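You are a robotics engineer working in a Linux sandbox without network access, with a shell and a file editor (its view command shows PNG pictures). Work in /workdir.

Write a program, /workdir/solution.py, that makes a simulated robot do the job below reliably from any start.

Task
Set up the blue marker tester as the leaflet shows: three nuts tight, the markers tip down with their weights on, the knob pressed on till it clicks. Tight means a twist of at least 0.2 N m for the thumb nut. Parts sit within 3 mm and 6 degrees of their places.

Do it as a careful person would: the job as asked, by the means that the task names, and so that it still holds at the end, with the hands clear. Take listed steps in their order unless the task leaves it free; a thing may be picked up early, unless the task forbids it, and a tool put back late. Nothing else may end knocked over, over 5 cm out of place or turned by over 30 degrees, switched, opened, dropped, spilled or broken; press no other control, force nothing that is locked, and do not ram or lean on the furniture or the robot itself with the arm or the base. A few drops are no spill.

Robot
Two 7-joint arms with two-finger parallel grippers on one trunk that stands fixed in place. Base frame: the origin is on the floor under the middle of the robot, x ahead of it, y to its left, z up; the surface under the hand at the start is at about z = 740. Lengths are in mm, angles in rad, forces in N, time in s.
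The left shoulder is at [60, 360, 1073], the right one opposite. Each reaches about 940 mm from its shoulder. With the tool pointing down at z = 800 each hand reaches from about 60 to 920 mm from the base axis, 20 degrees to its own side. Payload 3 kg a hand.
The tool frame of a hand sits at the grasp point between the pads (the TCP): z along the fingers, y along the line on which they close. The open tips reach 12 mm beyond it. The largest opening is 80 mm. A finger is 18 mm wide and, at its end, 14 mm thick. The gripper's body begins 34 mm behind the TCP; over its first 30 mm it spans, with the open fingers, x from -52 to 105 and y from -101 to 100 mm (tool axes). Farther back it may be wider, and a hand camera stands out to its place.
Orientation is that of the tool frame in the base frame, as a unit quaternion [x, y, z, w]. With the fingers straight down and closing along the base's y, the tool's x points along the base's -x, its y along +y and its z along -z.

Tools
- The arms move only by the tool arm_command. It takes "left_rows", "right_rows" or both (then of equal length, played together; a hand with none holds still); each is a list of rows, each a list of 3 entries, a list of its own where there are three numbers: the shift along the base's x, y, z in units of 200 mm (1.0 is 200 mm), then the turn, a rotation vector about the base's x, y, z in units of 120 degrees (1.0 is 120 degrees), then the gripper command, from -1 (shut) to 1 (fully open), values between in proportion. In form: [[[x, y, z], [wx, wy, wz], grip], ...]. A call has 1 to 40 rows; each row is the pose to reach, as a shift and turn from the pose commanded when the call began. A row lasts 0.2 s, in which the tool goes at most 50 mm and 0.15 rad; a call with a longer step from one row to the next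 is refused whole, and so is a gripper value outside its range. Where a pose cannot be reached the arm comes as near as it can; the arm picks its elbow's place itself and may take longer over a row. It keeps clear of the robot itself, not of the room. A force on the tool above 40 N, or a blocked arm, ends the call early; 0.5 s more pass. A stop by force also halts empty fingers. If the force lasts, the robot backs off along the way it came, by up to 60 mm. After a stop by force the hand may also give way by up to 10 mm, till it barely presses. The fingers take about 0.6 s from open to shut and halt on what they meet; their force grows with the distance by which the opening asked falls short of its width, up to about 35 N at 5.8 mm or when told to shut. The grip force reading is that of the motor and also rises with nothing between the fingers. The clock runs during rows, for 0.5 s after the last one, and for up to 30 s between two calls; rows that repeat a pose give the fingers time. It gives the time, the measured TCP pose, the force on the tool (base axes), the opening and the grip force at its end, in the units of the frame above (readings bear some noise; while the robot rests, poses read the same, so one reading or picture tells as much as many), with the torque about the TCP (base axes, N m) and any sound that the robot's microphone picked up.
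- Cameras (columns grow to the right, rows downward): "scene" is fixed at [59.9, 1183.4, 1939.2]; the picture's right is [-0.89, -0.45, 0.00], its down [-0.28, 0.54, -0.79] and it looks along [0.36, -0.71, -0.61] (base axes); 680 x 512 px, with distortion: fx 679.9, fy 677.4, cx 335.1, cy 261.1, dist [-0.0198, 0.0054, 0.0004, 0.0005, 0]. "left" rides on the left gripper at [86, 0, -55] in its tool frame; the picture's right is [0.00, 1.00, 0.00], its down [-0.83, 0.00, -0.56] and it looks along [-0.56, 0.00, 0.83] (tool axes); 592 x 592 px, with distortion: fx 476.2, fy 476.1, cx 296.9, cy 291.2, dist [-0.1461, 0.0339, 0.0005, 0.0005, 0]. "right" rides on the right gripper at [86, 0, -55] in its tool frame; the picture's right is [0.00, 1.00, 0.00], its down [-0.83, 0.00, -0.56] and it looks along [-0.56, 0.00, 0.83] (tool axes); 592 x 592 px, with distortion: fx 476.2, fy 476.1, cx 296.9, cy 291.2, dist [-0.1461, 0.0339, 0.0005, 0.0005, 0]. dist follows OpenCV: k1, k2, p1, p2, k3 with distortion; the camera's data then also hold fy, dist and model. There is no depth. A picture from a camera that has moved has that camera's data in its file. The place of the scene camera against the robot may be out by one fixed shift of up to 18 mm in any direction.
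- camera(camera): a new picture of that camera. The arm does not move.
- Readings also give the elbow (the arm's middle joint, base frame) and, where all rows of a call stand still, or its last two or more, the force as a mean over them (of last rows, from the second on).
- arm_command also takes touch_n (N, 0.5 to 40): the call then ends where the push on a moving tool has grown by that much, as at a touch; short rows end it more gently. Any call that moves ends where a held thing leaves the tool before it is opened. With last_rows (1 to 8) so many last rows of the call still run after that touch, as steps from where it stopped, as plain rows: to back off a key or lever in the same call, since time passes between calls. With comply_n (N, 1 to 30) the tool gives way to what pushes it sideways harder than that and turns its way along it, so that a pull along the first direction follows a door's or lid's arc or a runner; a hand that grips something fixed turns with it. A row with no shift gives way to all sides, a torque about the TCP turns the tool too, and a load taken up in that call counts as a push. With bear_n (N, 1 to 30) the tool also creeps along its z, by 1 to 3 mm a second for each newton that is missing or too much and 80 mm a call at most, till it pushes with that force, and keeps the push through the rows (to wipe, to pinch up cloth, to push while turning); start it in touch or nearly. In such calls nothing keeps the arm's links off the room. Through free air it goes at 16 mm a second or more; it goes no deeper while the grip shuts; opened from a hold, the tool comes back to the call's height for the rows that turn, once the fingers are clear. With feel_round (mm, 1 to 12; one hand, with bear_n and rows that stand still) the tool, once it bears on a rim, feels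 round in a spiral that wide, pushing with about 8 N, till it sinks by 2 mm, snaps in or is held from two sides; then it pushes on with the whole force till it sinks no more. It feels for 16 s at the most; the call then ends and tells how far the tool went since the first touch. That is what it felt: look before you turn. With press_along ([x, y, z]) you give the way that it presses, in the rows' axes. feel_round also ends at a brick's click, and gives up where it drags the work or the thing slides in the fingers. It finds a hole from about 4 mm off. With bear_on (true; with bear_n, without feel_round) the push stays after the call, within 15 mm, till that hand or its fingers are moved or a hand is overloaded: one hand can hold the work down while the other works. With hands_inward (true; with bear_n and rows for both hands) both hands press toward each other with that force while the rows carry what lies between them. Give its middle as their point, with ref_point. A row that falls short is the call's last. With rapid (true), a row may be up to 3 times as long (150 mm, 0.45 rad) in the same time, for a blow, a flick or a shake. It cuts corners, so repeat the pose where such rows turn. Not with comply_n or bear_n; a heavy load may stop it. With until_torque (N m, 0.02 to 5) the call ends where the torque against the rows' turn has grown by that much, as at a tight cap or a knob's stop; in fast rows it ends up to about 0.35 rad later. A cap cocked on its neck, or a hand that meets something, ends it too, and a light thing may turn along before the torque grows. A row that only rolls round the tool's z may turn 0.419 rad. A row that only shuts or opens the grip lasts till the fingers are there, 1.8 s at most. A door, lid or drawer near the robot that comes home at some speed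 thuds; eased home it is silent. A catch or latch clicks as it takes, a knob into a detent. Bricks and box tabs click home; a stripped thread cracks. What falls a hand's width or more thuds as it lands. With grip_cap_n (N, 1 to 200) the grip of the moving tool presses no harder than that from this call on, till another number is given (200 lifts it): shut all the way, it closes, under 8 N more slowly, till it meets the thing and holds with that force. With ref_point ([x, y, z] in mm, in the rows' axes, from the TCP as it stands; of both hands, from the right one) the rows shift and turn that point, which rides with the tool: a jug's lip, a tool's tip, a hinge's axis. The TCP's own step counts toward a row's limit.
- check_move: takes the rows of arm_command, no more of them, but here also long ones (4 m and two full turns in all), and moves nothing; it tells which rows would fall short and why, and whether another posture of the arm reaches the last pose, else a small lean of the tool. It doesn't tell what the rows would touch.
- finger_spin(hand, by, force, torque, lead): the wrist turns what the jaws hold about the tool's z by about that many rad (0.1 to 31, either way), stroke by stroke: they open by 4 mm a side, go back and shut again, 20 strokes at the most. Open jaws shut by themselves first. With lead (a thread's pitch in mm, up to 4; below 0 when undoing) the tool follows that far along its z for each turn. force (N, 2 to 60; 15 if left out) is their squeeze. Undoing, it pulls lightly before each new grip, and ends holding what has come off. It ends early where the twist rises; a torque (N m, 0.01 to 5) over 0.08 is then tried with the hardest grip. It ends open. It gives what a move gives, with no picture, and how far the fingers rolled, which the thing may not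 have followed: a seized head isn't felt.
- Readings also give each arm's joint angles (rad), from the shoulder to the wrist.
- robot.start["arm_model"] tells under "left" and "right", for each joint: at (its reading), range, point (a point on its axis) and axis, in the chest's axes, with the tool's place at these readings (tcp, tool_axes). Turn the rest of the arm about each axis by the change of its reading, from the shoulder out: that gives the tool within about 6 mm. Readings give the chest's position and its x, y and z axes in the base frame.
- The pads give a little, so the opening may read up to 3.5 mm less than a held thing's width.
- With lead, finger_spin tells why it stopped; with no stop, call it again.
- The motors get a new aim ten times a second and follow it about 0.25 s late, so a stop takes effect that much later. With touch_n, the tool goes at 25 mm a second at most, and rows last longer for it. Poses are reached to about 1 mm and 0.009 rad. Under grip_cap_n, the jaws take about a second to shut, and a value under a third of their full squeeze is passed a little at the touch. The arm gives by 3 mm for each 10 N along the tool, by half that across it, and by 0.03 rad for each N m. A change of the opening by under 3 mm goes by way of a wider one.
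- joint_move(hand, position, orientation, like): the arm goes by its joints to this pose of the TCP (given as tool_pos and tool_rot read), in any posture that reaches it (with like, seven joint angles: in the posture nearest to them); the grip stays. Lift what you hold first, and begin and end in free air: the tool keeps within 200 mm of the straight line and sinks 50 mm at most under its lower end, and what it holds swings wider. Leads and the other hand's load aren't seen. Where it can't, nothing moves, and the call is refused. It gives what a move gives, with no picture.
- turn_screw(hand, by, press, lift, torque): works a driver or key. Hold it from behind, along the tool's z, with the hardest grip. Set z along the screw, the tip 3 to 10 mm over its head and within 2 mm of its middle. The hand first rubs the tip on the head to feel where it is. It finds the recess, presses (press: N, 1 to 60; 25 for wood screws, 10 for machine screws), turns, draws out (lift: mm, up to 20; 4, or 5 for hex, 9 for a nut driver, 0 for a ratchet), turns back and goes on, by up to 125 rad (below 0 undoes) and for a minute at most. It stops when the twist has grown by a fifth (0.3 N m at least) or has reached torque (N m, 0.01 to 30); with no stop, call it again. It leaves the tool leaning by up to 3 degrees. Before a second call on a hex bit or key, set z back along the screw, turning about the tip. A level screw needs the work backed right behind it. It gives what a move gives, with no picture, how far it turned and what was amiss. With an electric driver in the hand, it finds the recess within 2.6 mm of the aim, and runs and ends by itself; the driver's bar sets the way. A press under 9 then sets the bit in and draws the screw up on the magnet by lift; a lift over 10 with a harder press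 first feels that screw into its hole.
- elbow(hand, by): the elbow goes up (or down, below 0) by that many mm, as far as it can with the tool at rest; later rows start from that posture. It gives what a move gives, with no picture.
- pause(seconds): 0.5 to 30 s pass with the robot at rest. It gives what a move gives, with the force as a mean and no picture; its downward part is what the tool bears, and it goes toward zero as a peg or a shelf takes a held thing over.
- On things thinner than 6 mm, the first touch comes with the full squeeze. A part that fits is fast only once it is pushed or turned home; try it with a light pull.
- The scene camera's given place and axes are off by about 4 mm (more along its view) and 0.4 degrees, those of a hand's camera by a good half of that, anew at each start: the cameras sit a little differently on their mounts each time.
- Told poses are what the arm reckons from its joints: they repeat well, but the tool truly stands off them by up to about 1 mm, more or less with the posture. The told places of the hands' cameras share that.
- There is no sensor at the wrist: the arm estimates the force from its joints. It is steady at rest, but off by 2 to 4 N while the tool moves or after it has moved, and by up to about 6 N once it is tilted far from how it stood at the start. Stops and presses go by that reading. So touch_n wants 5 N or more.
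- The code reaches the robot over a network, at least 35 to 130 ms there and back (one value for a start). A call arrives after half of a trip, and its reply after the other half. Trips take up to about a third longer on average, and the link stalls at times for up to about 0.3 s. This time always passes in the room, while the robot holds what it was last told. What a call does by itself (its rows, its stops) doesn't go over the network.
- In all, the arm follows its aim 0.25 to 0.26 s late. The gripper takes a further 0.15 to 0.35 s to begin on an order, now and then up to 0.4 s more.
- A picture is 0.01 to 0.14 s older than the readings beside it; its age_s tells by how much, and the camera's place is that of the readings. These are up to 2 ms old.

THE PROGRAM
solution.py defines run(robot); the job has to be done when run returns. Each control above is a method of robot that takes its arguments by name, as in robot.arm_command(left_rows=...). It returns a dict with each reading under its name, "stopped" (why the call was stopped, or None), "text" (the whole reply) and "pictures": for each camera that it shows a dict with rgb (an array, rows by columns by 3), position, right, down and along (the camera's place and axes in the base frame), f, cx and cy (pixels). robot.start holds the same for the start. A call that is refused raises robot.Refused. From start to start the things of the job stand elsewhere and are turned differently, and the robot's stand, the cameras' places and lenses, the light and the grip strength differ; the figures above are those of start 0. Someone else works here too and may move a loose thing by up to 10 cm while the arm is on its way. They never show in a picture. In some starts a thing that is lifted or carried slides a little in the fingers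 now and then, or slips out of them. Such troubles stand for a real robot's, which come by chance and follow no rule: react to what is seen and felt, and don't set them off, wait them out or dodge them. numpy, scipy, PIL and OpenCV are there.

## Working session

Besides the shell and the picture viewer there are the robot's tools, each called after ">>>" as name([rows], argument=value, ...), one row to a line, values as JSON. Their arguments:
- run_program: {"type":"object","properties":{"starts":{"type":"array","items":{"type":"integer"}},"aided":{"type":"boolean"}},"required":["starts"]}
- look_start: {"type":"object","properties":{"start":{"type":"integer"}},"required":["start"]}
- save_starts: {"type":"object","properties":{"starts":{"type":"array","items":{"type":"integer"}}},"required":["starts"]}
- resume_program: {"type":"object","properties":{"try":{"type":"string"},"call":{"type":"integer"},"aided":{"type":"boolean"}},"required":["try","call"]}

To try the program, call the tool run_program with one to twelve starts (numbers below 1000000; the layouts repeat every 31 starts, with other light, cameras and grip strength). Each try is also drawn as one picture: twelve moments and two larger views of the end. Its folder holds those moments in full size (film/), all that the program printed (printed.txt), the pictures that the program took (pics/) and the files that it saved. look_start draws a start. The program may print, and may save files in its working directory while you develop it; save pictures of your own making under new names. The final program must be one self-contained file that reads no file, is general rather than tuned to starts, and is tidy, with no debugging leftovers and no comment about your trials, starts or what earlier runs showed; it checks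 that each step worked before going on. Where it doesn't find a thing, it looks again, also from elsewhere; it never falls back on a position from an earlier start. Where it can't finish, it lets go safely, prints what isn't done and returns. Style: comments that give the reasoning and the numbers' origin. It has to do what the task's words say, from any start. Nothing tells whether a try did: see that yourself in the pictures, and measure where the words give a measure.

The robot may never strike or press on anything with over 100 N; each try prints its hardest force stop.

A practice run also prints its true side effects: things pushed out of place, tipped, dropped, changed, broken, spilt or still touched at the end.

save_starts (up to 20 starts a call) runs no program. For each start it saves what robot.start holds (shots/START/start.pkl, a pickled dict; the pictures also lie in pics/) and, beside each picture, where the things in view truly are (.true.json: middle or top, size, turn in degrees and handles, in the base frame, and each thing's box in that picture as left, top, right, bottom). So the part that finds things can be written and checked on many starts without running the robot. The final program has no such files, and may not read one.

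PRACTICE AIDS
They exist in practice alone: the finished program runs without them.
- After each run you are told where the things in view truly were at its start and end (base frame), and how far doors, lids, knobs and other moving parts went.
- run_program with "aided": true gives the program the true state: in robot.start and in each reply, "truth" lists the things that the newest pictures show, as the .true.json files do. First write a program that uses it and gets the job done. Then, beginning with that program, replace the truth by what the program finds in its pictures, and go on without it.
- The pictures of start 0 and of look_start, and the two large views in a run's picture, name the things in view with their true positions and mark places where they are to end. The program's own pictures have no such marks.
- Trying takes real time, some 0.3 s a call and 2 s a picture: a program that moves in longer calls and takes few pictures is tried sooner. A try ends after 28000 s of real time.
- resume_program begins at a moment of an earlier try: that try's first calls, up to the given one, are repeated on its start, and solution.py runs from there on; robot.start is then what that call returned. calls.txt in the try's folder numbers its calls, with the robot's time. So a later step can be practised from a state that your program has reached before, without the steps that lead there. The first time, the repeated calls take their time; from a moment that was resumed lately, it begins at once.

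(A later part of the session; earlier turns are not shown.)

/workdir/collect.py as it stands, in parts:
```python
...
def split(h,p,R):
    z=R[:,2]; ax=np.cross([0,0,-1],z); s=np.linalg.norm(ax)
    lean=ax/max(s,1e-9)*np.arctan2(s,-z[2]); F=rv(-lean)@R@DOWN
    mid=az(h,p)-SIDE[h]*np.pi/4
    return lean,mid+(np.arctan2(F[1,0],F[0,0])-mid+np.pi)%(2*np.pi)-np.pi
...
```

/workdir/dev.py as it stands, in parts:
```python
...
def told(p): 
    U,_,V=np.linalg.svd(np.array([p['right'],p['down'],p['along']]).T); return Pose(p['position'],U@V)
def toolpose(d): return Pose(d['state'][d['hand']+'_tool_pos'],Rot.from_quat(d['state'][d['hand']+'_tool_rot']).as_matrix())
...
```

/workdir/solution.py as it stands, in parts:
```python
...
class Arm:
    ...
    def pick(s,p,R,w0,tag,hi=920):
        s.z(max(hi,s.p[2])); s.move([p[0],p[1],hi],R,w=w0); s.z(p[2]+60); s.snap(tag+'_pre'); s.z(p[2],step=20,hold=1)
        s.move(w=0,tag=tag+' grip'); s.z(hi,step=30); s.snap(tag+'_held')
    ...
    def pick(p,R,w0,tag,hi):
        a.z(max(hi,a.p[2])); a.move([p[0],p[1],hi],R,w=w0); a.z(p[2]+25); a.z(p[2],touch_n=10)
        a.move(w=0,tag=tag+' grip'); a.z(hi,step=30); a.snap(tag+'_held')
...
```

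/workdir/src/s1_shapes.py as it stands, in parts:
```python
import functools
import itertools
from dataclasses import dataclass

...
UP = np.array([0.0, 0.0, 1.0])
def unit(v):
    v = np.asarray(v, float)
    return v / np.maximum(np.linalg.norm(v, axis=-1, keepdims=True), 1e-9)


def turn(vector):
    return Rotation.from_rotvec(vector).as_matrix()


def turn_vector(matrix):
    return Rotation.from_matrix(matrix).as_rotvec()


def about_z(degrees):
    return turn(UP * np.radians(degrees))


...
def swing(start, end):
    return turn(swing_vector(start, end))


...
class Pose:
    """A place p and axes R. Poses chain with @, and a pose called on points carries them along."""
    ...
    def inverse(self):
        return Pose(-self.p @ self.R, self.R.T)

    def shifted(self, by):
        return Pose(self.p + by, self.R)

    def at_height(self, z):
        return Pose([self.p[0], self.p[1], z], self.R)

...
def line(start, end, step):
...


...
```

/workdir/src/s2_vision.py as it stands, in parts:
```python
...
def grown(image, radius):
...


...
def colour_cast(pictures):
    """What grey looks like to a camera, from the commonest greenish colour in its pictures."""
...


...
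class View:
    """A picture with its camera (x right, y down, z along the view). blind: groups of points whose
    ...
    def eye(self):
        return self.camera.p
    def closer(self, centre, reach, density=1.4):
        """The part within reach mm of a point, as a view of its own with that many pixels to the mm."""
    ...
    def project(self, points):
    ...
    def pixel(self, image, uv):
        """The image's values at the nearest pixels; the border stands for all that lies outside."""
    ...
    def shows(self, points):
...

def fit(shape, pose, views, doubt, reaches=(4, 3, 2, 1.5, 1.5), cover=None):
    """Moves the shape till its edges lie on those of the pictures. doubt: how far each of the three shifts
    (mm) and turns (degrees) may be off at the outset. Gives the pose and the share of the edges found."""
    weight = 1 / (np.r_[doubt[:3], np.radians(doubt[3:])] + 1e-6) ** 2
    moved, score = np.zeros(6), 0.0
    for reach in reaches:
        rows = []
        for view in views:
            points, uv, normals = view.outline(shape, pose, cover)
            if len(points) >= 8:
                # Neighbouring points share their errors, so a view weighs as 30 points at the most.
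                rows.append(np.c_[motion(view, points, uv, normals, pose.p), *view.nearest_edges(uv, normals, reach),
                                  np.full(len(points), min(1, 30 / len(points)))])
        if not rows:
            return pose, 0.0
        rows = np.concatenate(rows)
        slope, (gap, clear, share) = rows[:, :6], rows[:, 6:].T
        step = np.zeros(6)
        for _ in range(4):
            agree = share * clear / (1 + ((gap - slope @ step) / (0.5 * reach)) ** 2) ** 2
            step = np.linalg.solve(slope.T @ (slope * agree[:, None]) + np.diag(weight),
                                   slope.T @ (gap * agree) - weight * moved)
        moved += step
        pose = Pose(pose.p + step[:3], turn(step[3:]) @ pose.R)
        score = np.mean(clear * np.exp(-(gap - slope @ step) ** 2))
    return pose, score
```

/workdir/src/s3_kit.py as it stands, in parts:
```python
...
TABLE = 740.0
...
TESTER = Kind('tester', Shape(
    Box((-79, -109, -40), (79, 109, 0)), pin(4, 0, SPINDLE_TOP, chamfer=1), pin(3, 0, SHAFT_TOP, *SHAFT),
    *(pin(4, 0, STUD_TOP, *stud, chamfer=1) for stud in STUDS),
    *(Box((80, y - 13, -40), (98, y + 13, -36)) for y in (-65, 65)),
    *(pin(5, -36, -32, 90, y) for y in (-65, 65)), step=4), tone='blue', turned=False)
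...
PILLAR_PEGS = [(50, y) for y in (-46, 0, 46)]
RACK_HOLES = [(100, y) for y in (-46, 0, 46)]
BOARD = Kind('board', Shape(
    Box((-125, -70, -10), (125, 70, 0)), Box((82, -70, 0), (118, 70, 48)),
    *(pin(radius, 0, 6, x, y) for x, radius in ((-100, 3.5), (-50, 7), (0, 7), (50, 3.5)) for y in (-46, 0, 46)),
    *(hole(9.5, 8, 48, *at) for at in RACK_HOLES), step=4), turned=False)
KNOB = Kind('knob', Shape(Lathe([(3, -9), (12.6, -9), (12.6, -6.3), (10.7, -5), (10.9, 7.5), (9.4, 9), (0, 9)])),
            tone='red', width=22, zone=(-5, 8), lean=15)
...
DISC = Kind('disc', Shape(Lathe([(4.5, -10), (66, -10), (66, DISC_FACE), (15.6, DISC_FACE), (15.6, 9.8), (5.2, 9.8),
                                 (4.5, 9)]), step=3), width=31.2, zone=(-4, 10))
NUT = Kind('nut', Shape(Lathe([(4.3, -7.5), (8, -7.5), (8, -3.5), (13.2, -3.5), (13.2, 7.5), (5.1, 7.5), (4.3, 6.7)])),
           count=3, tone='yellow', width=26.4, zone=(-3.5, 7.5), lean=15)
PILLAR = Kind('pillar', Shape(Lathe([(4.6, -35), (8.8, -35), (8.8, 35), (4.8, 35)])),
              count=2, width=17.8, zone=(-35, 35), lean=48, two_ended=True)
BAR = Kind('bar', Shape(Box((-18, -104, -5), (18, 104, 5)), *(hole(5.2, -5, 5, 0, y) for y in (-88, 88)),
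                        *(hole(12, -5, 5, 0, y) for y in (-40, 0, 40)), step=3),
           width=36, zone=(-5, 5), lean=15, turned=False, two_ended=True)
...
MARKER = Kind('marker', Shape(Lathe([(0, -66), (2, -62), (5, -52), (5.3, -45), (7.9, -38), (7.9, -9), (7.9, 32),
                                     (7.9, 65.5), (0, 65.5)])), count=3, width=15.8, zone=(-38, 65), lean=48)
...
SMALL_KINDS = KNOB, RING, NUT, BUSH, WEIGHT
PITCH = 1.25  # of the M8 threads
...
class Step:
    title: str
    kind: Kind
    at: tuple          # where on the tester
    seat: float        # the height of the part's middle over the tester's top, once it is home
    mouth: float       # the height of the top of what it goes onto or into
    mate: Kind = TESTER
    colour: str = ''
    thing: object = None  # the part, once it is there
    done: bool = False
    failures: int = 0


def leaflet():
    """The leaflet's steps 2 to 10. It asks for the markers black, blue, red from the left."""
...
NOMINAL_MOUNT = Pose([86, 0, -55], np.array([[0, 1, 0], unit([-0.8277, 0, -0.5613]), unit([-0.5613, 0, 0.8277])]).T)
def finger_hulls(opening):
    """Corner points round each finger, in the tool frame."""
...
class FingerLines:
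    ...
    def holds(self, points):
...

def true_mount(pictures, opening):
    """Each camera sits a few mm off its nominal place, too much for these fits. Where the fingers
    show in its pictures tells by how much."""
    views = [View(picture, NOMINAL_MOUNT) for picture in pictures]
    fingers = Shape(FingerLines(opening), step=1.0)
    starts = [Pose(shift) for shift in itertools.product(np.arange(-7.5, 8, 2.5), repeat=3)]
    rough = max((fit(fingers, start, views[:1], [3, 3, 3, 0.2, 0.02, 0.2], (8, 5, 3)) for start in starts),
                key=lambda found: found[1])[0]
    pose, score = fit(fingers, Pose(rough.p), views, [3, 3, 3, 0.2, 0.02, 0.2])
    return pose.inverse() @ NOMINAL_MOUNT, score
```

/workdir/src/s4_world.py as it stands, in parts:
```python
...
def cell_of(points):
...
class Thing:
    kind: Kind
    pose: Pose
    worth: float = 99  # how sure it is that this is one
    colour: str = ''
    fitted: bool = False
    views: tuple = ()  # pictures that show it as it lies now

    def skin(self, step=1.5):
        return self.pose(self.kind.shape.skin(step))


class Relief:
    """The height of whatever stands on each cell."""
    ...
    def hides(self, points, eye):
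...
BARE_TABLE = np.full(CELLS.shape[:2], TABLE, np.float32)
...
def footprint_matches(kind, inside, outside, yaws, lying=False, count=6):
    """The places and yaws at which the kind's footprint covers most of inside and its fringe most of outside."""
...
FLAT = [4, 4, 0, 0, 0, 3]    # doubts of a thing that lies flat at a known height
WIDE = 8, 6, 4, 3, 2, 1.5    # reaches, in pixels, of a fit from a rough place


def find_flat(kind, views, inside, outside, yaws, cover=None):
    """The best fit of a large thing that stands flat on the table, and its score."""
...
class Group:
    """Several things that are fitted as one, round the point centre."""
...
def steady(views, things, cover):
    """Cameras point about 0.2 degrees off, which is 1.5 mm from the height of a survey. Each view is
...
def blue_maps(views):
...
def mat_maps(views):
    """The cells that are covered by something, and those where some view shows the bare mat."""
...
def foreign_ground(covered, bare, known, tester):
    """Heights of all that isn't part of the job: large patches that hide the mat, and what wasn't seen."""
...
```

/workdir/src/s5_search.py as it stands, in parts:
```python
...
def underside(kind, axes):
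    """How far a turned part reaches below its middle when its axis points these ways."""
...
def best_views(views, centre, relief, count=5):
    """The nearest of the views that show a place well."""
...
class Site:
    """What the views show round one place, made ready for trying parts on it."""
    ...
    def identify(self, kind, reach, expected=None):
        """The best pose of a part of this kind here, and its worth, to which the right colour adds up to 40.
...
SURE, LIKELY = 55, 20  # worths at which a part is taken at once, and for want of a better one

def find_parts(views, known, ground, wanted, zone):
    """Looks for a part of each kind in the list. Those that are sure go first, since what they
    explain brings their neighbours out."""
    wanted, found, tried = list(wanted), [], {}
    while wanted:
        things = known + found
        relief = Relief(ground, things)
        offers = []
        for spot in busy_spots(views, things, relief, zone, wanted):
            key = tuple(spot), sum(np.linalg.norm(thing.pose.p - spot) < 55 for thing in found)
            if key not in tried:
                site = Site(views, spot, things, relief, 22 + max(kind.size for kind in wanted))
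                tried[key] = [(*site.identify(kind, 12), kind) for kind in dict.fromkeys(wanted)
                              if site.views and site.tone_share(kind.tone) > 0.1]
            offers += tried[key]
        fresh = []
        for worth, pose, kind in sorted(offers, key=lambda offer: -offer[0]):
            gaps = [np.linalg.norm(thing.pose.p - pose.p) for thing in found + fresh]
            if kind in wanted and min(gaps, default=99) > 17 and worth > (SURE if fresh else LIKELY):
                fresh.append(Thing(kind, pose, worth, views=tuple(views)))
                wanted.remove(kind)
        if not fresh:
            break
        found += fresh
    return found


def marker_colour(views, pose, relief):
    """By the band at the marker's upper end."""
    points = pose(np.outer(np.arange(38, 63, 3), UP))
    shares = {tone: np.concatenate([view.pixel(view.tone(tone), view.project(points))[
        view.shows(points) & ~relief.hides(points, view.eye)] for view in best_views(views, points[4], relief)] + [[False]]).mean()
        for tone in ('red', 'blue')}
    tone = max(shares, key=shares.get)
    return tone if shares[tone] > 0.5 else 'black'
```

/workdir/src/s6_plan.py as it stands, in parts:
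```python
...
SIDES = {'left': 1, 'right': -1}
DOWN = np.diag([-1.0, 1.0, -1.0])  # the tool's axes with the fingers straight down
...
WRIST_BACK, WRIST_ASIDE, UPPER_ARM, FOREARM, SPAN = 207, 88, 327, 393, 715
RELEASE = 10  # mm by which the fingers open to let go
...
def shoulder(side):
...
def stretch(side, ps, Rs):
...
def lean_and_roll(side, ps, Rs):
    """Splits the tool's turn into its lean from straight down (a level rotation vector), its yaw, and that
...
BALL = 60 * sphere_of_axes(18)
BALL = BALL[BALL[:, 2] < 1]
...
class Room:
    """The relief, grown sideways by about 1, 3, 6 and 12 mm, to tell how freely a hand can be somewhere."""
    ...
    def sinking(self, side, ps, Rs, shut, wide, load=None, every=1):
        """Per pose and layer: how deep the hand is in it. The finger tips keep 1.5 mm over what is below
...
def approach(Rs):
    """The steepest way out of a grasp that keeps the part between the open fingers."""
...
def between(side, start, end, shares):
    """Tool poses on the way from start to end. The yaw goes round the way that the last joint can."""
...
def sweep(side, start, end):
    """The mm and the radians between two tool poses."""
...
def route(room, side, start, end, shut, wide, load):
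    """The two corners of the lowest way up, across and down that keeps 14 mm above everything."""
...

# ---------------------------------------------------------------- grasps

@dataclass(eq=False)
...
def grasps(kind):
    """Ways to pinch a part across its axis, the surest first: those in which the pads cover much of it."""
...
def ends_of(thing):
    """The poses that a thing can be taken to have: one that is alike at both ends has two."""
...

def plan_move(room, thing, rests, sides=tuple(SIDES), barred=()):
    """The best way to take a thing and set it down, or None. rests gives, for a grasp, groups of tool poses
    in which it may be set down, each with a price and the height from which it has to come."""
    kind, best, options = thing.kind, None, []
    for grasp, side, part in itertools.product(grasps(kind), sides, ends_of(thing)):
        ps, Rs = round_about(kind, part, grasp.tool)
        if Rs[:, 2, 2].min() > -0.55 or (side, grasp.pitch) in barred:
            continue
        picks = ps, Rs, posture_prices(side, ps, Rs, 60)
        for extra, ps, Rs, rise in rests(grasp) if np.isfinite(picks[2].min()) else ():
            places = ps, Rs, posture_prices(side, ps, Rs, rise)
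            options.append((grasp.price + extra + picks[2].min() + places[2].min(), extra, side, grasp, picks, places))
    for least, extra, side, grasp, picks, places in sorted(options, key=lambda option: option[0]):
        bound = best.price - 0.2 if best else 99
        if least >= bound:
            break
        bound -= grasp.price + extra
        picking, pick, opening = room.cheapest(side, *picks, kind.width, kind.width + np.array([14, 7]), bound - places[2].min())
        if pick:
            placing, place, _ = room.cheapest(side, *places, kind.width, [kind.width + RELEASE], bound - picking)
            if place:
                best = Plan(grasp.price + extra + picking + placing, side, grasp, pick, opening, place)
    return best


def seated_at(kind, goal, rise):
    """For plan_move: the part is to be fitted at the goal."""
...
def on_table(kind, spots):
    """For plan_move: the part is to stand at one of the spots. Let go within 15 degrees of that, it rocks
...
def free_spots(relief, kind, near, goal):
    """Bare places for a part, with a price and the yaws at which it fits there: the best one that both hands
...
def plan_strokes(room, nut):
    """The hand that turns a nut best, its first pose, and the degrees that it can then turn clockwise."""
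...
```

```bash
cd /workdir; mkdir -p bak; cp -r src bak/src_2040; python - <<'E'
import re
def sub(path,old,new):
    s=open(path).read(); assert s.count(old)==1,(path,old,s.count(old)); open(path,'w').write(s.replace(old,new))
sub('src/s2_vision.py','''def fit(shape, pose, views, doubt, reaches=(4, 3, 2, 1.5, 1.5), cover=None):
    """Moves the shape till its edges lie on those of the pictures. doubt: how far each of the three shifts
    (mm) and turns (degrees) may be off at the outset. Gives the pose and the share of the edges found."""
    weight = 1 / (np.r_[doubt[:3], np.radians(doubt[3:])] + 1e-6) ** 2
''','''def fit(shape, pose, views, doubt, reaches=(4, 3, 2, 1.5, 1.5), cover=None, axes=np.eye(3)):
    """Moves the shape till its edges lie on those of the pictures. doubt: how far the shifts along the axes
    (mm) and the turns about them (degrees) may be off at the outset. Gives the pose and the share of the edges found."""
    frame = np.kron(np.eye(2), axes)
    weight = frame / (np.r_[doubt[:3], np.radians(doubt[3:])] + 1e-5) ** 2 @ frame.T
''')
sub('src/s2_vision.py','''+ np.diag(weight),
                                   slope.T @ (gap * agree) - weight * moved)''','''+ weight, slope.T @ (gap * agree) - weight @ moved)''')
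sub('src/s4_world.py','''    worth: float = 99  # how sure it is that this is one
    colour: str = ''
    fitted: bool = False
    views: tuple = ()  # pictures that show it as it lies now
''','''    colour: str = ''
    lodged: bool = False  # on or in another part, not on the table
    fitted: bool = False  # at its place for good
    moves: int = 0        # how often it was set down elsewhere
    barred: tuple = ()    # grasps that failed on it
''')
sub('src/s5_search.py','''def find_parts(views, known, ground, wanted, zone):
    """Looks for a part of each kind in the list. Those that are sure go first, since what they
    explain brings their neighbours out."""
''','''def find_parts(views, known, ground, wanted, ghosts):
    """Looks for a part of each kind in the list. Those that are sure go first, since what they explain
    brings their neighbours out. ghosts: places where a closer look has found nothing; they come last."""
    zone = ~grown(ground > TABLE, 5)
''')
sub('src/s5_search.py','''            offers += tried[key]
''','''            offers += [(min(worth, LIKELY + 1) if haunted(ghosts, kind, pose) else worth, pose, kind)
                       for worth, pose, kind in tried[key]]
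''')
sub('src/s5_search.py','fresh.append(Thing(kind, pose, worth, views=tuple(views)))','fresh.append(Thing(kind, pose))')
sub('src/s5_search.py','''def find_parts(''','''def haunted(ghosts, kind, pose):
    return any(ghost.kind is kind and np.linalg.norm(ghost.pose.p - pose.p) < 12 for ghost in ghosts)


def find_parts(''')
s=open('src/s5_search.py').read()
s=s[:s.index('def marker_colour')]+'''def colour_shares(views, pose, relief):
    """How much of the band at a marker's upper end has each colour."""
    points = pose(np.outer(np.arange(38, 63, 3), UP))
    shares = {tone: np.concatenate([view.pixel(view.tone(tone), view.project(points))[
        view.shows(points) & ~relief.hides(points, view.eye)] for view in best_views(views, points[4], relief)] + [[False]]).mean()
        for tone in ('red', 'blue')}
    return {**shares, 'black': 1 - max(shares.values())}
'''
open('src/s5_search.py','w').write(s)
sub('src/s3_kit.py','''    thing: object = None  # the part, once it is there
    done: bool = False
    failures: int = 0
''','''    thing: object = None  # the part, once it is home
    failures: int = 0

    @property
    def depth(self):
        """From where the part meets its mate to where it is home."""
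        return self.mouth - self.seat - self.kind.bottom

    @property
    def left_over(self):
        """What remains of that after a push: a nut goes 3 mm onto its thread, and is turned the rest."""
        return self.depth - 3 if self.kind is NUT else 0
''')
sub('src/s6_plan.py','''def plan_move(room, thing, rests, sides=tuple(SIDES), barred=()):''','''def plan_move(room, thing, rests):''')
sub('src/s6_plan.py','itertools.product(grasps(kind), sides, ends_of(thing))','itertools.product(grasps(kind), SIDES, ends_of(thing))')
sub('src/s6_plan.py','(side, grasp.pitch) in barred','(side, grasp.pitch) in thing.barred')
sub('src/s6_plan.py','''# ---------------------------------------------------------------- grasps
''','''def vantage(room, relief, side, tool, opening, centre, earlier=()):
    """A pose near the tool's, turned like it or with the fingers straight down, from which the camera
    sees a place from close by, past the things round it, and from another side than the earlier views."""
    upright = turn(UP * lean_and_roll(side, tool.p, tool.R)[1]) @ DOWN
    rays = unit([(x, y, 1) for x in (-0.35, 0, 0.35) for y in (-0.1, 0.05, 0.2, 0.35)])
    Rs = np.array([R for R in (tool.R, upright) for _ in range(4 * len(rays))])
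    sights = np.concatenate([distance * rays @ (R @ NOMINAL_MOUNT.R).T for R in (tool.R, upright)
                             for distance in (150, 190, 240, 300)])
    ps = centre - sights - Rs @ NOMINAL_MOUNT.p
    worth = np.array([np.mean(~relief.hides(centre + 0.2 * BALL * [1, 1, -1], centre - sight)) for sight in sights])
    worth -= np.linalg.norm(ps - tool.p, axis=1) / 600 + 3 * np.maximum(unit(sights)[:, 2] + 0.72, 0)
    for view in earlier:
        worth += np.minimum(np.linalg.norm(unit(sights) - unit(centre - view.eye), axis=1), 0.6)
    worth -= 9 * (stretch(side, ps, Rs) > SPAN) + 9 * (room.sinking(side, ps, Rs, opening, opening, every=3)[:, -1] > -8)
    i = np.argmax(worth)
    return Pose(ps[i], Rs[i]) if worth[i] > -5 else tool.shifted(60 * UP)


# ---------------------------------------------------------------- grasps
''')
E
cat > src/s7_arm.py <<'E'


# ---------------------------------------------------------------- the arms

ROW_SHIFT, ROW_TURN = 45, 0.14  # mm and radians per row, a little under the robot's limits
ROW_ROLL = 0.4                  # the same for a row that only rolls about the fingers
TOUCH = 8                       # N; the force reading is off by up to 4 N in motion
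ALOFT = 1060                    # a height at which a hand is clear of everything


class Trouble(Exception):
    """Something didn't go as planned; the scene has to be looked at again."""


class Hands:
    """The two arms and their latest readings."""

    def __init__(self, robot):
        self.robot, self.readings = robot, robot.start
        self.clicked = False
        self.arms = {side: Arm(self, side) for side in SIDES}

    def drive(self, paths, **options):
        """Plays rows of (pose, opening) for one arm or both. Gives the reason of a stop, or None."""
        origins = {arm: arm.pose for arm in paths}
        length = max(map(len, paths.values()))
        for first in range(0, length, 40):
            rows = {}
            for arm, path in paths.items():
                origin = origins[arm]
                piece = (path + path[-1:] * length)[first:min(first + 40, length)]
                rows[arm.side + '_rows'] = [[((pose.p - origin.p) / 200).tolist(),
                                             (turn_vector(pose.R @ origin.R.T) / np.radians(120)).tolist(),
                                             float(opening) / 40 - 1] for pose, opening in piece]
                origins[arm], arm.opening = piece[-1]
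            try:
                self.readings = self.robot.arm_command(**rows, **options)
            except self.robot.Refused as refusal:
                raise Trouble(f'a move was refused: {refusal}') from None
            self.clicked |= bool(re.search('heard:.*(snap|click)', self.readings['text']))
            if self.readings['stopped']:
                return self.readings['stopped']
        return None

    def use(self, side, room):
        """One arm works at a time; the other waits well to its own side."""
        for arm in self.arms.values():
            if arm.side != side:
                arm.park(room)
        return self.arms[side]


class Arm:
    def __init__(self, hands, side):
        self.hands, self.side = hands, side
        self.opening = self.width           # as last told
        self.mount, self.cast = None, None  # of its camera, once they are measured
        self.thing, self.held = None, None  # what it holds, and that thing's pose in the tool frame
        self.source = None                  # where it took that thing from

    def reading(self, name):
        return self.hands.readings[f'{self.side}_{name}']

    @property
    def pose(self):
        return Pose(self.reading('tool_pos'), Rotation.from_quat(self.reading('tool_rot')).as_matrix())

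    @property
    def width(self):
        return self.reading('grip_width')

    @property
    def load(self):
        """The pose of what it holds."""
        return self.pose @ self.held

    def carrying(self, pose):
        """The tool pose that gives this pose to what it holds."""
        return pose @ self.held.inverse()

    def leg(self, start, end, step=ROW_SHIFT, opening=None):
        """The rows of a straight move."""
        length, angle = sweep(self.side, start, end)
        count = int(max(length / step, angle / ROW_TURN)) + 1
        return [(Pose(p, R), self.opening if opening is None else opening)
                for p, R in zip(*between(self.side, start, end, np.arange(1, count + 1) / count))]

    def play(self, rows, **options):
        """Plays rows; only a stop that the options ask for is no trouble."""
        stop = self.hands.drive({self: rows}, **options)
        if self.thing and ('left the tool' in (stop or '') or not self.grips(self.thing.kind)):
            name, self.thing = self.thing.kind.name, None
            raise Trouble(f'the {name} slipped out of the {self.side} hand')
        if stop and (not options or 'passed its limit' in stop):
            raise Trouble(f'the {self.side} arm met something: {stop}')
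        return stop

    def grips(self, kind):
        """The pads give, so the opening reads up to 3.5 mm less than what they hold."""
        return kind.width - 4.5 < self.width < kind.width + 3

    def move(self, end, step=20):
        rows = self.leg(self.pose, end, step)
        self.play(rows + rows[-1:])

    def feel(self, *corners, force=TOUCH):
        """Goes slowly from corner to corner, and tells whether it met something on the way."""
        rows = [row for start, end in zip(corners, corners[1:]) for row in self.leg(start, end, 5)]
        return bool(self.play(rows + rows[-1:], touch_n=force))

    def set_fingers(self, opening):
        self.play([(self.pose, opening)])

    def let_go(self):
        """Opens the fingers a little, and draws them off along their own line."""
        self.thing = None
        self.set_fingers(min(self.width + RELEASE + 1, 80))
        self.move(self.pose.shifted(20 * approach(self.pose.R)), 8)

    def travel(self, room, end, opening=None):
        """Up, across and down. The arm lags, so it rests for a row or two at each corner."""
        start = self.pose
        widths = sorted([self.width, self.width if opening is None else opening])
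        load = self.held(self.thing.kind.shape.skin(4)) if self.thing else None
        first, second = route(room, self.side, start, end, *widths, load)
        up = self.leg(start, first, 20) if first.p[2] > start.p[2] + 0.5 else []
        across = self.leg(first, second, opening=opening)
        down = self.leg(second, end, 20, opening) if second.p[2] > end.p[2] + 0.5 else []
        self.play(up + up[-1:] + across + across[-1:] + across[-1:] * bool(down) + down + down[-1:])
        length, angle = sweep(self.side, self.pose, end)
        if length > 8 or angle > 0.08:
            raise Trouble(f'the {self.side} arm fell short of its aim by {length:.0f} mm')

    def land(self, room, end, beyond=0):
        """Comes down to a pose, by touch wherever the hand is within 6 mm of something. Gives the mm that it fell short."""
        near = room.sinking(self.side, end.p[None], end.R[None], self.width, self.width)[0, 2]
        above = end.shifted(18 * approach(end.R))
        top = above.shifted(max(10, near - 12) * UP)
        self.travel(room, top)
        self.feel(top, above, end.shifted(-beyond * UP))
        return self.pose.p[2] - end.p[2]

    def park(self, room):
        place = Pose([400, 480 * SIDES[self.side], ALOFT], DOWN)
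        if np.linalg.norm(self.pose.p - place.p) > 20:
            self.travel(room, place)

    def picture(self):
        return self.hands.robot.camera(camera=self.side)['pictures'][self.side], self.pose, self.width

    def view(self, picture, tool, width, *blind):
        return View(picture, tool @ self.mount, self.cast, [*map(tool, finger_hulls(width)), *blind])

    def look(self):
        return self.view(*self.picture())

    def look_past_load(self):
        """Takes a picture, and corrects from it how the part sits between the pads: they fix it across, but
        it may have slid down or swung between them. Gives the view of what lies beyond."""
        kind, shot = self.thing.kind, self.picture()
        across = self.pose.R[:, 1]
        axes = np.array([unit(np.cross(across, UP)), across, approach(self.pose.R)]).T
        views = [self.view(*shot).closer(self.load.p, kind.size + 20, 2.5)]
        starts = [self.pose @ Pose(R=turn([0, np.radians(a), 0])) @ self.held for a in (0, -9, 9)]
        fits = [fit(kind.shape, start.shifted(-slide * UP), views, [0.5, 0.15, 2, 0.4, 3, 0.4], WIDE, axes=axes)
                for slide in (0, 5, 10) for start in starts]
        best = max(score for _, score in fits)
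        if best > SEEN:
            self.held = self.pose.inverse() @ next(pose for pose, score in fits if score > 0.9 * best)
        return self.view(*shot, self.load(kind.shape.skin(4)))


def looking_from(side, eye, yaw, pitch):
    """The tool pose that puts the camera at eye, or as near to it as the arm reaches."""
    R = about_z(yaw) @ turn([0, np.radians(pitch), 0]) @ DOWN
    pose = Pose(eye - R @ NOMINAL_MOUNT.p, R)
    while stretch(side, pose.p, pose.R) > 705:
        pose = pose.shifted(5 * unit(shoulder(side) - pose.p) * [1, 1, 0])
    return pose
E
cat > src/s8_scene.py <<'E'


# ---------------------------------------------------------------- the scene

MOVABLE = MARKER, PILLAR, DISC, BAR, *SMALL_KINDS  # those that are the most trouble to move come first
DEAR = 14  # the price of a move above which it is better to set the part down elsewhere first


class Scene:
    """What is known about the things on the table, and what can be done with them."""

    def __init__(self):
        self.things, self.ghosts, self.ground, self.tester = [], [], BARE_TABLE, None

    def without(self, *gone):
        return [thing for thing in self.things if thing not in gone]

    def relief(self, *gone):
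        return Relief(self.ground, self.without(*gone))

    def room(self, *gone):
        return Room(self.relief(*gone))

    def loose(self, *kinds):
        return [thing for thing in self.things if thing.kind in kinds and not thing.fitted]

    def missing(self, *kinds):
        return [kind for kind in kinds for _ in range(kind.count - sum(thing.kind is kind for thing in self.things))]

    def goal(self, step):
        return self.tester.pose @ Pose([*step.at, step.seat])

    # ---- seeing

    def take_stock(self, views):
        """Keeps what still lies where it lay, and looks for the rest: the large things by their
        footprints, pillars and markers on the board, and then all that is left anywhere."""
        first = not self.tester
        if first:
            self.tester = Thing(TESTER, find_flat(TESTER, views, *blue_maps(views), range(-45, 45, 5))[0], fitted=True)
            self.things = [self.tester]
        else:
            steady(views, [self.tester, *self.loose(BOARD)], self.relief())
        for thing in self.loose(BOARD, *MOVABLE):
            pose = self.find_again(thing, views)
            if not pose:
                self.things.remove(thing)
            elif not agree(thing.kind, pose, thing.pose, 2):
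                thing.pose = pose
        covered, bare = mat_maps(views)
        for kind in self.missing(BOARD, DISC, BAR):
            self.find_large(kind, views, covered, bare)
        if first:
            steady(views, self.things, self.relief())
            for thing in self.things:
                thing.pose = fit(thing.kind.shape, thing.pose, views, FLAT, cover=self.relief(thing))[0]
            self.ground = foreign_ground(covered, bare, self.relief(), self.tester.pose)
        self.find_racked(views)
        self.things += find_parts(views, self.things, self.ground, self.missing(*SMALL_KINDS, PILLAR, MARKER), self.ghosts)
        self.name_colours(views)

    def find_large(self, kind, views, covered, bare):
        known = self.relief()
        free = known.heights == TABLE
        yaws = {BOARD: range(-180, 180, 4), DISC: [0], BAR: range(0, 180, 4)}[kind]
        pose, score = find_flat(kind, views, covered * free, np.maximum(bare, 0.7 * ~free).astype(np.float32), yaws, known)
        if score > SEEN:
            self.things.append(Thing(kind, pose))

    def find_racked(self, views):
        for board in self.loose(BOARD):
            places = [Thing(PILLAR, board.pose @ Pose([*at, 35])) for at in PILLAR_PEGS]
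            places += [Thing(MARKER, board.pose @ Pose([*at, 70])) for at in RACK_HOLES]
            vacant = [thing for thing in places if all(
                np.linalg.norm(thing.pose.p - other.pose.p) > 14 for other in self.loose(thing.kind))]
            for thing, (pose, score) in sorted(((thing, self.refit(thing, views)) for thing in vacant), key=lambda entry: -entry[1][1]):
                if score > SEEN and self.missing(thing.kind):
                    self.things.append(Thing(thing.kind, pose))

    def name_colours(self, views):
        """There is one marker of each colour; those without a name get the names that suit them best."""
        markers = [marker for marker in self.loose(MARKER) if not marker.colour]
        shares = [colour_shares(views, marker.pose, self.relief(marker)) for marker in markers]
        names = itertools.permutations({'black', 'blue', 'red'} - {thing.colour for thing in self.things}, len(markers))
        for marker, name in zip(markers, max(names, key=lambda order: sum(map(dict.get, shares, order)))):
            marker.colour = name

    def refit(self, thing, views):
        """The fit of a thing from the pose that it should have, and its score."""
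        kind, cover = thing.kind, self.relief(thing)
        if thing.lodged:
            doubt = [1, 1, 3, 2, 2, 0.5]
        else:
            doubt = [3, 3, 0, *[2 * (kind in (PILLAR, MARKER) and thing.pose.tilt < 20)] * 2, 3]
        # Of a tall part the upper end is what shows, and what matters.
        focus = thing.pose([0, 0, max(kind.top - 20, 0) * (thing.pose.tilt < 20) * kind.turned])
        near = best_views(views, focus, cover) if len(views) > 2 and kind.turned else views
        density = 1.4 if len(views) > 2 else 2.2
        return fit(kind.shape, thing.pose, [view.closer(thing.pose.p, kind.size + 20, density) for view in near],
                   doubt, (12, *WIDE), cover)

    def find_again(self, thing, views):
        """Where the views show a thing that was known before, or None if it isn't there."""
        if thing.lodged or thing.kind.size > 30:
            pose, score = self.refit(thing, views)
            return pose if score > SEEN else None
        site = Site(views, thing.pose.p, self.without(thing), self.relief(thing), thing.kind.size + 22)
        worth, pose = site.identify(thing.kind, 9, thing.pose) if site.views else (0, None)
        return pose if worth > LIKELY else None

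    def drift(self, view, *gone):
        """The arm's reckoning is off by up to 1 mm, by its posture. This gives the shift from the map to
        where the tester and the parts that sit snugly on it are for the arm as it stands."""
        anchors = [thing for thing in self.things if thing.fitted and thing.kind in (TESTER, KNOB, DISC, NUT, PILLAR)]
        centre = self.tester.pose.p
        return fit(Group(anchors, centre), Pose(centre), [view], [1.2, 1.2, 0.5, 0, 0, 0.2], (12, *WIDE),
                   self.relief(*gone))[0] @ Pose(-centre)

    def sight(self, step, view, held):
        """A step's goal, and the middle of the mouth that leads to it, as this view shows them."""
        drift = self.drift(view, held)
        mouth = self.tester.pose([*step.at, step.mouth])
        mate = min((thing for thing in self.things if thing.fitted and thing.kind is step.mate),
                   key=lambda thing: np.linalg.norm(thing.pose.p - mouth))
        play = 2 if step.mate is MARKER else 0.8
        seen = fit(mate.kind.shape, drift @ mate.pose, [view.closer(drift(mouth), 24, 2.5)], [play, play, 0.2, 0, 0, 0],
                   WIDE, self.relief(mate, held))[0]
        mouth = seen(mate.pose.inverse()(mouth))
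        goal = drift @ self.goal(step)
        return Pose(np.r_[mouth[:2], goal.p[2]], goal.R) if step.mate is TESTER else goal, mouth

    # ---- planning

    def parts_for(self, step):
        """Those nearest to the tester come first, since it grows round them."""
        return sorted((thing for thing in self.loose(step.kind) if thing.colour == step.colour),
                      key=lambda thing: np.linalg.norm((thing.pose.p - self.tester.pose.p)[:2]))

    def riders(self, thing):
        """The parts that lie or lean on a thing."""
        top = grown(Relief(BARE_TABLE, [thing]).heights, 1.5)
        found = []
        for other in self.loose(*MOVABLE):
            points = other.skin()
            below = top[cell_of(points)]
            aloft = leans(other.pose) or points[:, 2].min() > TABLE + 3
            if aloft and other.pose.p[2] > thing.pose.p[2] - 3 * (not leans(thing.pose)) and other is not thing and np.any(
                    (below > TABLE) & (np.abs(points[:, 2] - below) < 2.5)):
                found.append(other)
        return found

    def choose(self, step):
        """A part for the step and the plan that takes it straight to its place; None for what there isn't."""
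        offers = []
        for thing in self.parts_for(step):
            rests = seated_at(step.kind, self.goal(step).shifted(step.left_over * UP), step.depth + 30)
            plan = None if self.riders(thing) else plan_move(self.room(thing), thing, rests)
            if plan and (plan.price < DEAR or thing.moves):
                return thing, plan
            aside = self.plan_aside(thing)
            if plan and not (aside and aside.price + 8 < plan.price):
                offers.append((plan.price, thing, plan))
            else:
                offers.append((aside.price + 8 if aside else 99, thing, None))
        return min(offers, key=lambda offer: offer[0])[1:] if offers else (None, None)

    def plan_aside(self, thing, *gone):
        """The plan that sets a thing down on a bare place, were those others gone."""
        if any(rider not in gone for rider in self.riders(thing)):
            return None
        spots = free_spots(self.relief(thing), thing.kind, thing.pose.p, self.tester.pose.p)
        return plan_move(self.room(thing, *gone), thing, on_table(thing.kind, spots))

    def neighbours(self, thing):
        return [other for kind in MOVABLE for other in self.loose(kind) if other is not thing
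                and np.linalg.norm(other.pose.p - thing.pose.p) < other.kind.size + 130]

    def next_aside(self, thing, waiting=()):
        """What has to be set aside next so that this thing can be, with its plan; None if there is no way."""
        plan = self.plan_aside(thing)
        if plan and plan.price < 2 * DEAR:
            return thing, plan
        gone = [other for other in self.neighbours(thing) if other not in waiting]
        freest = self.plan_aside(thing, *gone) if len(waiting) < 3 else None
        for other in list(gone) if freest else ():
            trial = self.plan_aside(thing, *(rest for rest in gone if rest is not other))
            if trial and trial.price < max(1.5 * DEAR, freest.price + 4):
                gone.remove(other)
        for other in gone[::-1] if freest else ():
            found = self.next_aside(other, (*waiting, thing))
            if found:
                return found
        return (thing, plan) if plan else None

    def urgent(self, steps):
        """Goes through the steps in thought, and gives the parts that had better be set aside at once:
        they won't go straight to their places, and will be harder to get at when they are due."""
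        future, found = copy.copy(self), []
        for step in steps:
            thing, plan = future.choose(step)
            if thing and not plan:
                now, then = self.plan_aside(thing), future.plan_aside(thing)
                if now and (not then or now.price + 1 < then.price) or not future.plan_aside(thing, *future.neighbours(thing)):
                    found.append(thing)
            future.things = future.without(thing) + [Thing(step.kind, self.goal(step), fitted=True)]
        return found


def leans(pose):
    return abs(pose.tilt - 90 * round(pose.tilt / 90)) > 4


def change(kind, old, new):
    """The least motion that takes a part from one pose to another that looks the same as new."""
    if kind.turned:
        R = swing(old.axis, new.axis * (-1 if kind.two_ended and new.axis @ old.axis < 0 else 1))
    else:
        R = min((new.R @ about_z(a) @ old.R.T for a in (0, 180)), key=lambda R: -np.trace(R))
    return Pose(new.p, R) @ Pose(-old.p)


def agree(kind, one, other, mm, degrees=10):
    return (np.linalg.norm(one.p - other.p) < mm
            and np.degrees(np.linalg.norm(turn_vector(change(kind, one, other).R))) < degrees)
E
cat > src/s9_job.py <<'E'


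# ---------------------------------------------------------------- the job

# The survey: where the left and the right camera go, from the tester's middle, and the hands' yaw and
# pitch. From 400 mm over the mat each place is seen twice or more; the last two stops look straight
# down into the gap behind the tester.
SURVEY = (((-270, 400), (-270, 20), 0, 18), ((-270, 200), (-270, -200), 0, 18),
          ((-90, 170), (-70, -220), 0, 15), ((-70, 400), (-90, 20), 0, 15),
          ((110, 380), (110, 20), 180, 34), ((110, 170), (110, -190), 180, 34))
SURVEY_SHIFTS = (0, 0), (-25, -50), (20, 50), (-40, 20), (10, -90)  # so that no survey repeats the last
HOVER = 18      # mm over a mouth from which the camera sees past the held part
TIGHT = 0.3     # N m: half as much again as is asked, and under the 0.4 at which the pads slip on a nut
MOST_FAILURES = 6  # of one step


class Job:
    def __init__(self, robot):
        self.hands, self.scene, self.steps = Hands(robot), Scene(), leaflet()
        self.surveys = 0

    @property
    def undone(self):
        return [step for step in self.steps if not step.thing]

    def work(self):
        """Whatever goes wrong, the answer is the same: empty the hands, look at everything again, go on."""
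        while self.undone and self.undone[0].failures < MOST_FAILURES:
            try:
                self.survey()
                for thing in self.scene.urgent(self.undone):
                    self.get_out(thing)
                for step in self.undone:
                    self.perform(step)
                self.inspect()
            except Trouble as trouble:
                print(f'Looking again: {trouble}.')
                for step in self.undone[:1]:
                    step.failures += 1
                self.empty_hands()

    def empty_hands(self):
        """Puts back what is held where it came from, and lifts both hands clear."""
        for arm in self.hands.arms.values():
            with contextlib.suppress(Trouble):
                if arm.thing:
                    thing, room = arm.thing, self.scene.room(arm.thing)
                    arm.land(room, arm.carrying(arm.source), beyond=2)
                    thing.pose, thing.lodged = arm.load, False
            with contextlib.suppress(Trouble):
                if arm.pose.p[2] < ALOFT - 60:
                    arm.let_go()
            with contextlib.suppress(Trouble):
                arm.park(self.scene.room())

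    # ---- looking

    def rough_centre(self):
        """The tester is the one large blue thing in the first pictures."""
        if self.scene.tester:
            return self.scene.tester.pose.p[:2]
        views = [View(picture, Pose(picture['position'], np.array([picture[axis] for axis in ('right', 'down', 'along')]).T),
                      colour_cast([picture])) for picture in self.hands.robot.start['pictures'].values()]
        return footprint_matches(TESTER, *blue_maps(views), range(-45, 45, 5))[0].p[:2]

    def survey(self):
        centre = self.rough_centre() + SURVEY_SHIFTS[self.surveys % len(SURVEY_SHIFTS)]
        self.surveys += 1
        shots = {arm: [] for arm in self.hands.arms.values()}
        for *places, yaw, pitch in SURVEY:
            paths = {arm: arm.leg(arm.pose, looking_from(arm.side, np.r_[centre + at, TABLE + 400], yaw, pitch), opening=80)
                     for arm, at in zip(shots, places)}
            stop = self.hands.drive({arm: rows + rows[-1:] * 2 for arm, rows in paths.items()})
            if stop:
                raise Trouble(f'an arm met something: {stop}')
            for arm in shots:
                shots[arm].append(arm.picture())
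        for arm in shots:
            if not arm.mount:
                pictures = [picture for picture, _, _ in shots[arm]]
                arm.mount, arm.cast = true_mount(pictures[:3], arm.width)[0], colour_cast(pictures)
        self.scene.take_stock([arm.view(*shot) for arm in shots for shot in shots[arm]])

    def examine(self, arm, thing, tool, opening):
        """Looks at a thing from close by, and gives its pose or None. If it isn't as expected, or
        leans on something, a second picture from another side decides."""
        scene, views = self.scene, []
        room, relief = scene.room(), scene.relief(thing)
        top = thing.pose.p + max(thing.skin(4)[:, 2].max() - thing.pose.p[2] - 20, 0) * UP
        while len(views) < 2:
            arm.travel(room, vantage(room, relief, arm.side, tool, opening, top, views), opening)
            views.append(arm.look())
            seen = scene.find_again(thing, views)
            if seen and agree(thing.kind, seen, thing.pose, 4) and not leans(seen):
                break
        return seen

    def lose(self, thing):
        self.scene.things.remove(thing)
        self.scene.ghosts.append(thing)
        return Trouble(f'the {thing.kind.name} is not where it was')

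    def inspect(self):
        """A last look at the parts that nothing holds down."""

    # ---- moving parts

    def take(self, thing, plan):
        """Grips a thing and gives the arm; gives None if it lies otherwise than the plan has it."""
        scene, kind = self.scene, thing.kind
        arm = self.hands.use(plan.side, scene.room())
        seen = self.examine(arm, thing, plan.pick, plan.opening)
        if not seen:
            # A part that a new survey has found again at a doubtful place is tried by touch.
            if not haunted(scene.ghosts, kind, thing.pose):
                raise self.lose(thing)
            seen = thing.pose
        moved, same = change(kind, thing.pose, seen), agree(kind, seen, thing.pose, 6)
        thing.pose, pick, room = seen, moved @ plan.pick, scene.room(thing)
        if not same or room.sinking(arm.side, pick.p[None], pick.R[None], kind.width, plan.opening)[0, 0] > 0.5:
            return None
        barred, thing.barred = thing.barred, (*thing.barred, (plan.side, plan.grasp.pitch))
        arm.travel(scene.room(), pick.shifted(18 * approach(pick.R) + 10 * UP), plan.opening)
        if arm.land(room, pick) > 3:
            raise Trouble(f'the fingers met something at the {kind.name}')
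        arm.set_fingers(0)
        if not arm.grips(kind):
            raise self.lose(thing)
        # The pads centre the part between them and square it up.
        arm.thing, arm.source, thing.barred = thing, moved @ plan.source, barred
        arm.held = Pose(arm.pose.inverse()(seen.p) * [1, 0, 1], plan.grasp.tool.R.T)
        arm.move(arm.pose.shifted(18 * approach(pick.R)), 8)
        return arm

    def set_aside(self, thing, plan):
        arm = self.take(thing, plan)
        if not arm:
            return
        if arm.land(self.scene.room(thing), arm.carrying(plan.target), beyond=3) > 12:
            raise Trouble(f'the place meant for the {thing.kind.name} is taken')
        pose, release = arm.load, arm.pose
        axis = unit(pose.axis * [1, 1, 0]) if pose.tilt > 45 else UP
        height = TABLE + (underside(thing.kind, axis) if thing.kind.turned else -thing.kind.bottom)
        thing.pose = Pose(pose.p, swing(pose.axis, axis) @ pose.R).at_height(height)
        thing.lodged, thing.barred, thing.moves = False, (), thing.moves + 1
        arm.let_go()
        seen = self.examine(arm, thing, release, arm.opening)
        if not seen:
            raise self.lose(thing)
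        thing.pose = seen

    def make_way(self, thing):
        """Sets aside the thing, or the next one that is in its way."""
        found = self.scene.next_aside(thing)
        if not found:
            thing.barred = ()
            raise Trouble(f'no way to get at the {thing.kind.name}')
        self.set_aside(*found)

    def get_out(self, thing):
        moves = thing.moves
        for _ in range(10):
            if thing.moves == moves:
                self.make_way(thing)

    def fetch(self, step):
        """Gets the step's part into a hand, in a grasp with which it can be fitted."""
        for _ in range(14):
            thing, plan = self.scene.choose(step)
            if not thing:
                raise Trouble(f'no {step.kind.name} is to be seen')
            if not plan:
                self.make_way(thing)
            elif arm := self.take(thing, plan):
                return arm, plan
        raise Trouble(f'no grasp suits the {step.kind.name}')

    # ---- fitting parts

    def perform(self, step):
        goal = self.scene.goal(step)
        thing = next((thing for thing in self.parts_for_goal(step)), None)
        if not thing:
            arm, plan = self.fetch(step)
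            thing = arm.thing
            self.insert(arm, step, arm.carrying(plan.target))
            self.check(arm, step, thing, step.left_over)
        if step.kind is NUT:
            self.check(self.tighten(step, thing), step, thing, 0)
        thing.pose, thing.fitted, step.thing = goal, True, thing
        print(f'Fitted {step.title}.')

    def parts_for_goal(self, step):
        """After trouble, the part may be at its place already."""
        for thing in self.scene.parts_for(step):
            off = thing.pose.p - self.scene.goal(step).p
            if np.hypot(*off[:2]) < 3 and -3 < off[2] < step.left_over + 2.5 and (self.hands.clicked or step.kind is not KNOB):
                yield thing

    def aim(self, arm, step, room):
        """From the hover, gives the tool poses that have the part upright at the mouth and at the goal."""
        for _ in range(3):
            goal, mouth = self.scene.sight(step, arm.look_past_load(), arm.thing)
            upright = change(step.kind, arm.load, goal) @ arm.load
            entry = arm.carrying(Pose(mouth - step.kind.bottom * UP, upright.R))
            length, angle = sweep(arm.side, arm.pose, entry.shifted(HOVER * UP))
            if length < 5 and angle < 0.05:
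                break
            arm.travel(room, entry.shifted(HOVER * UP))
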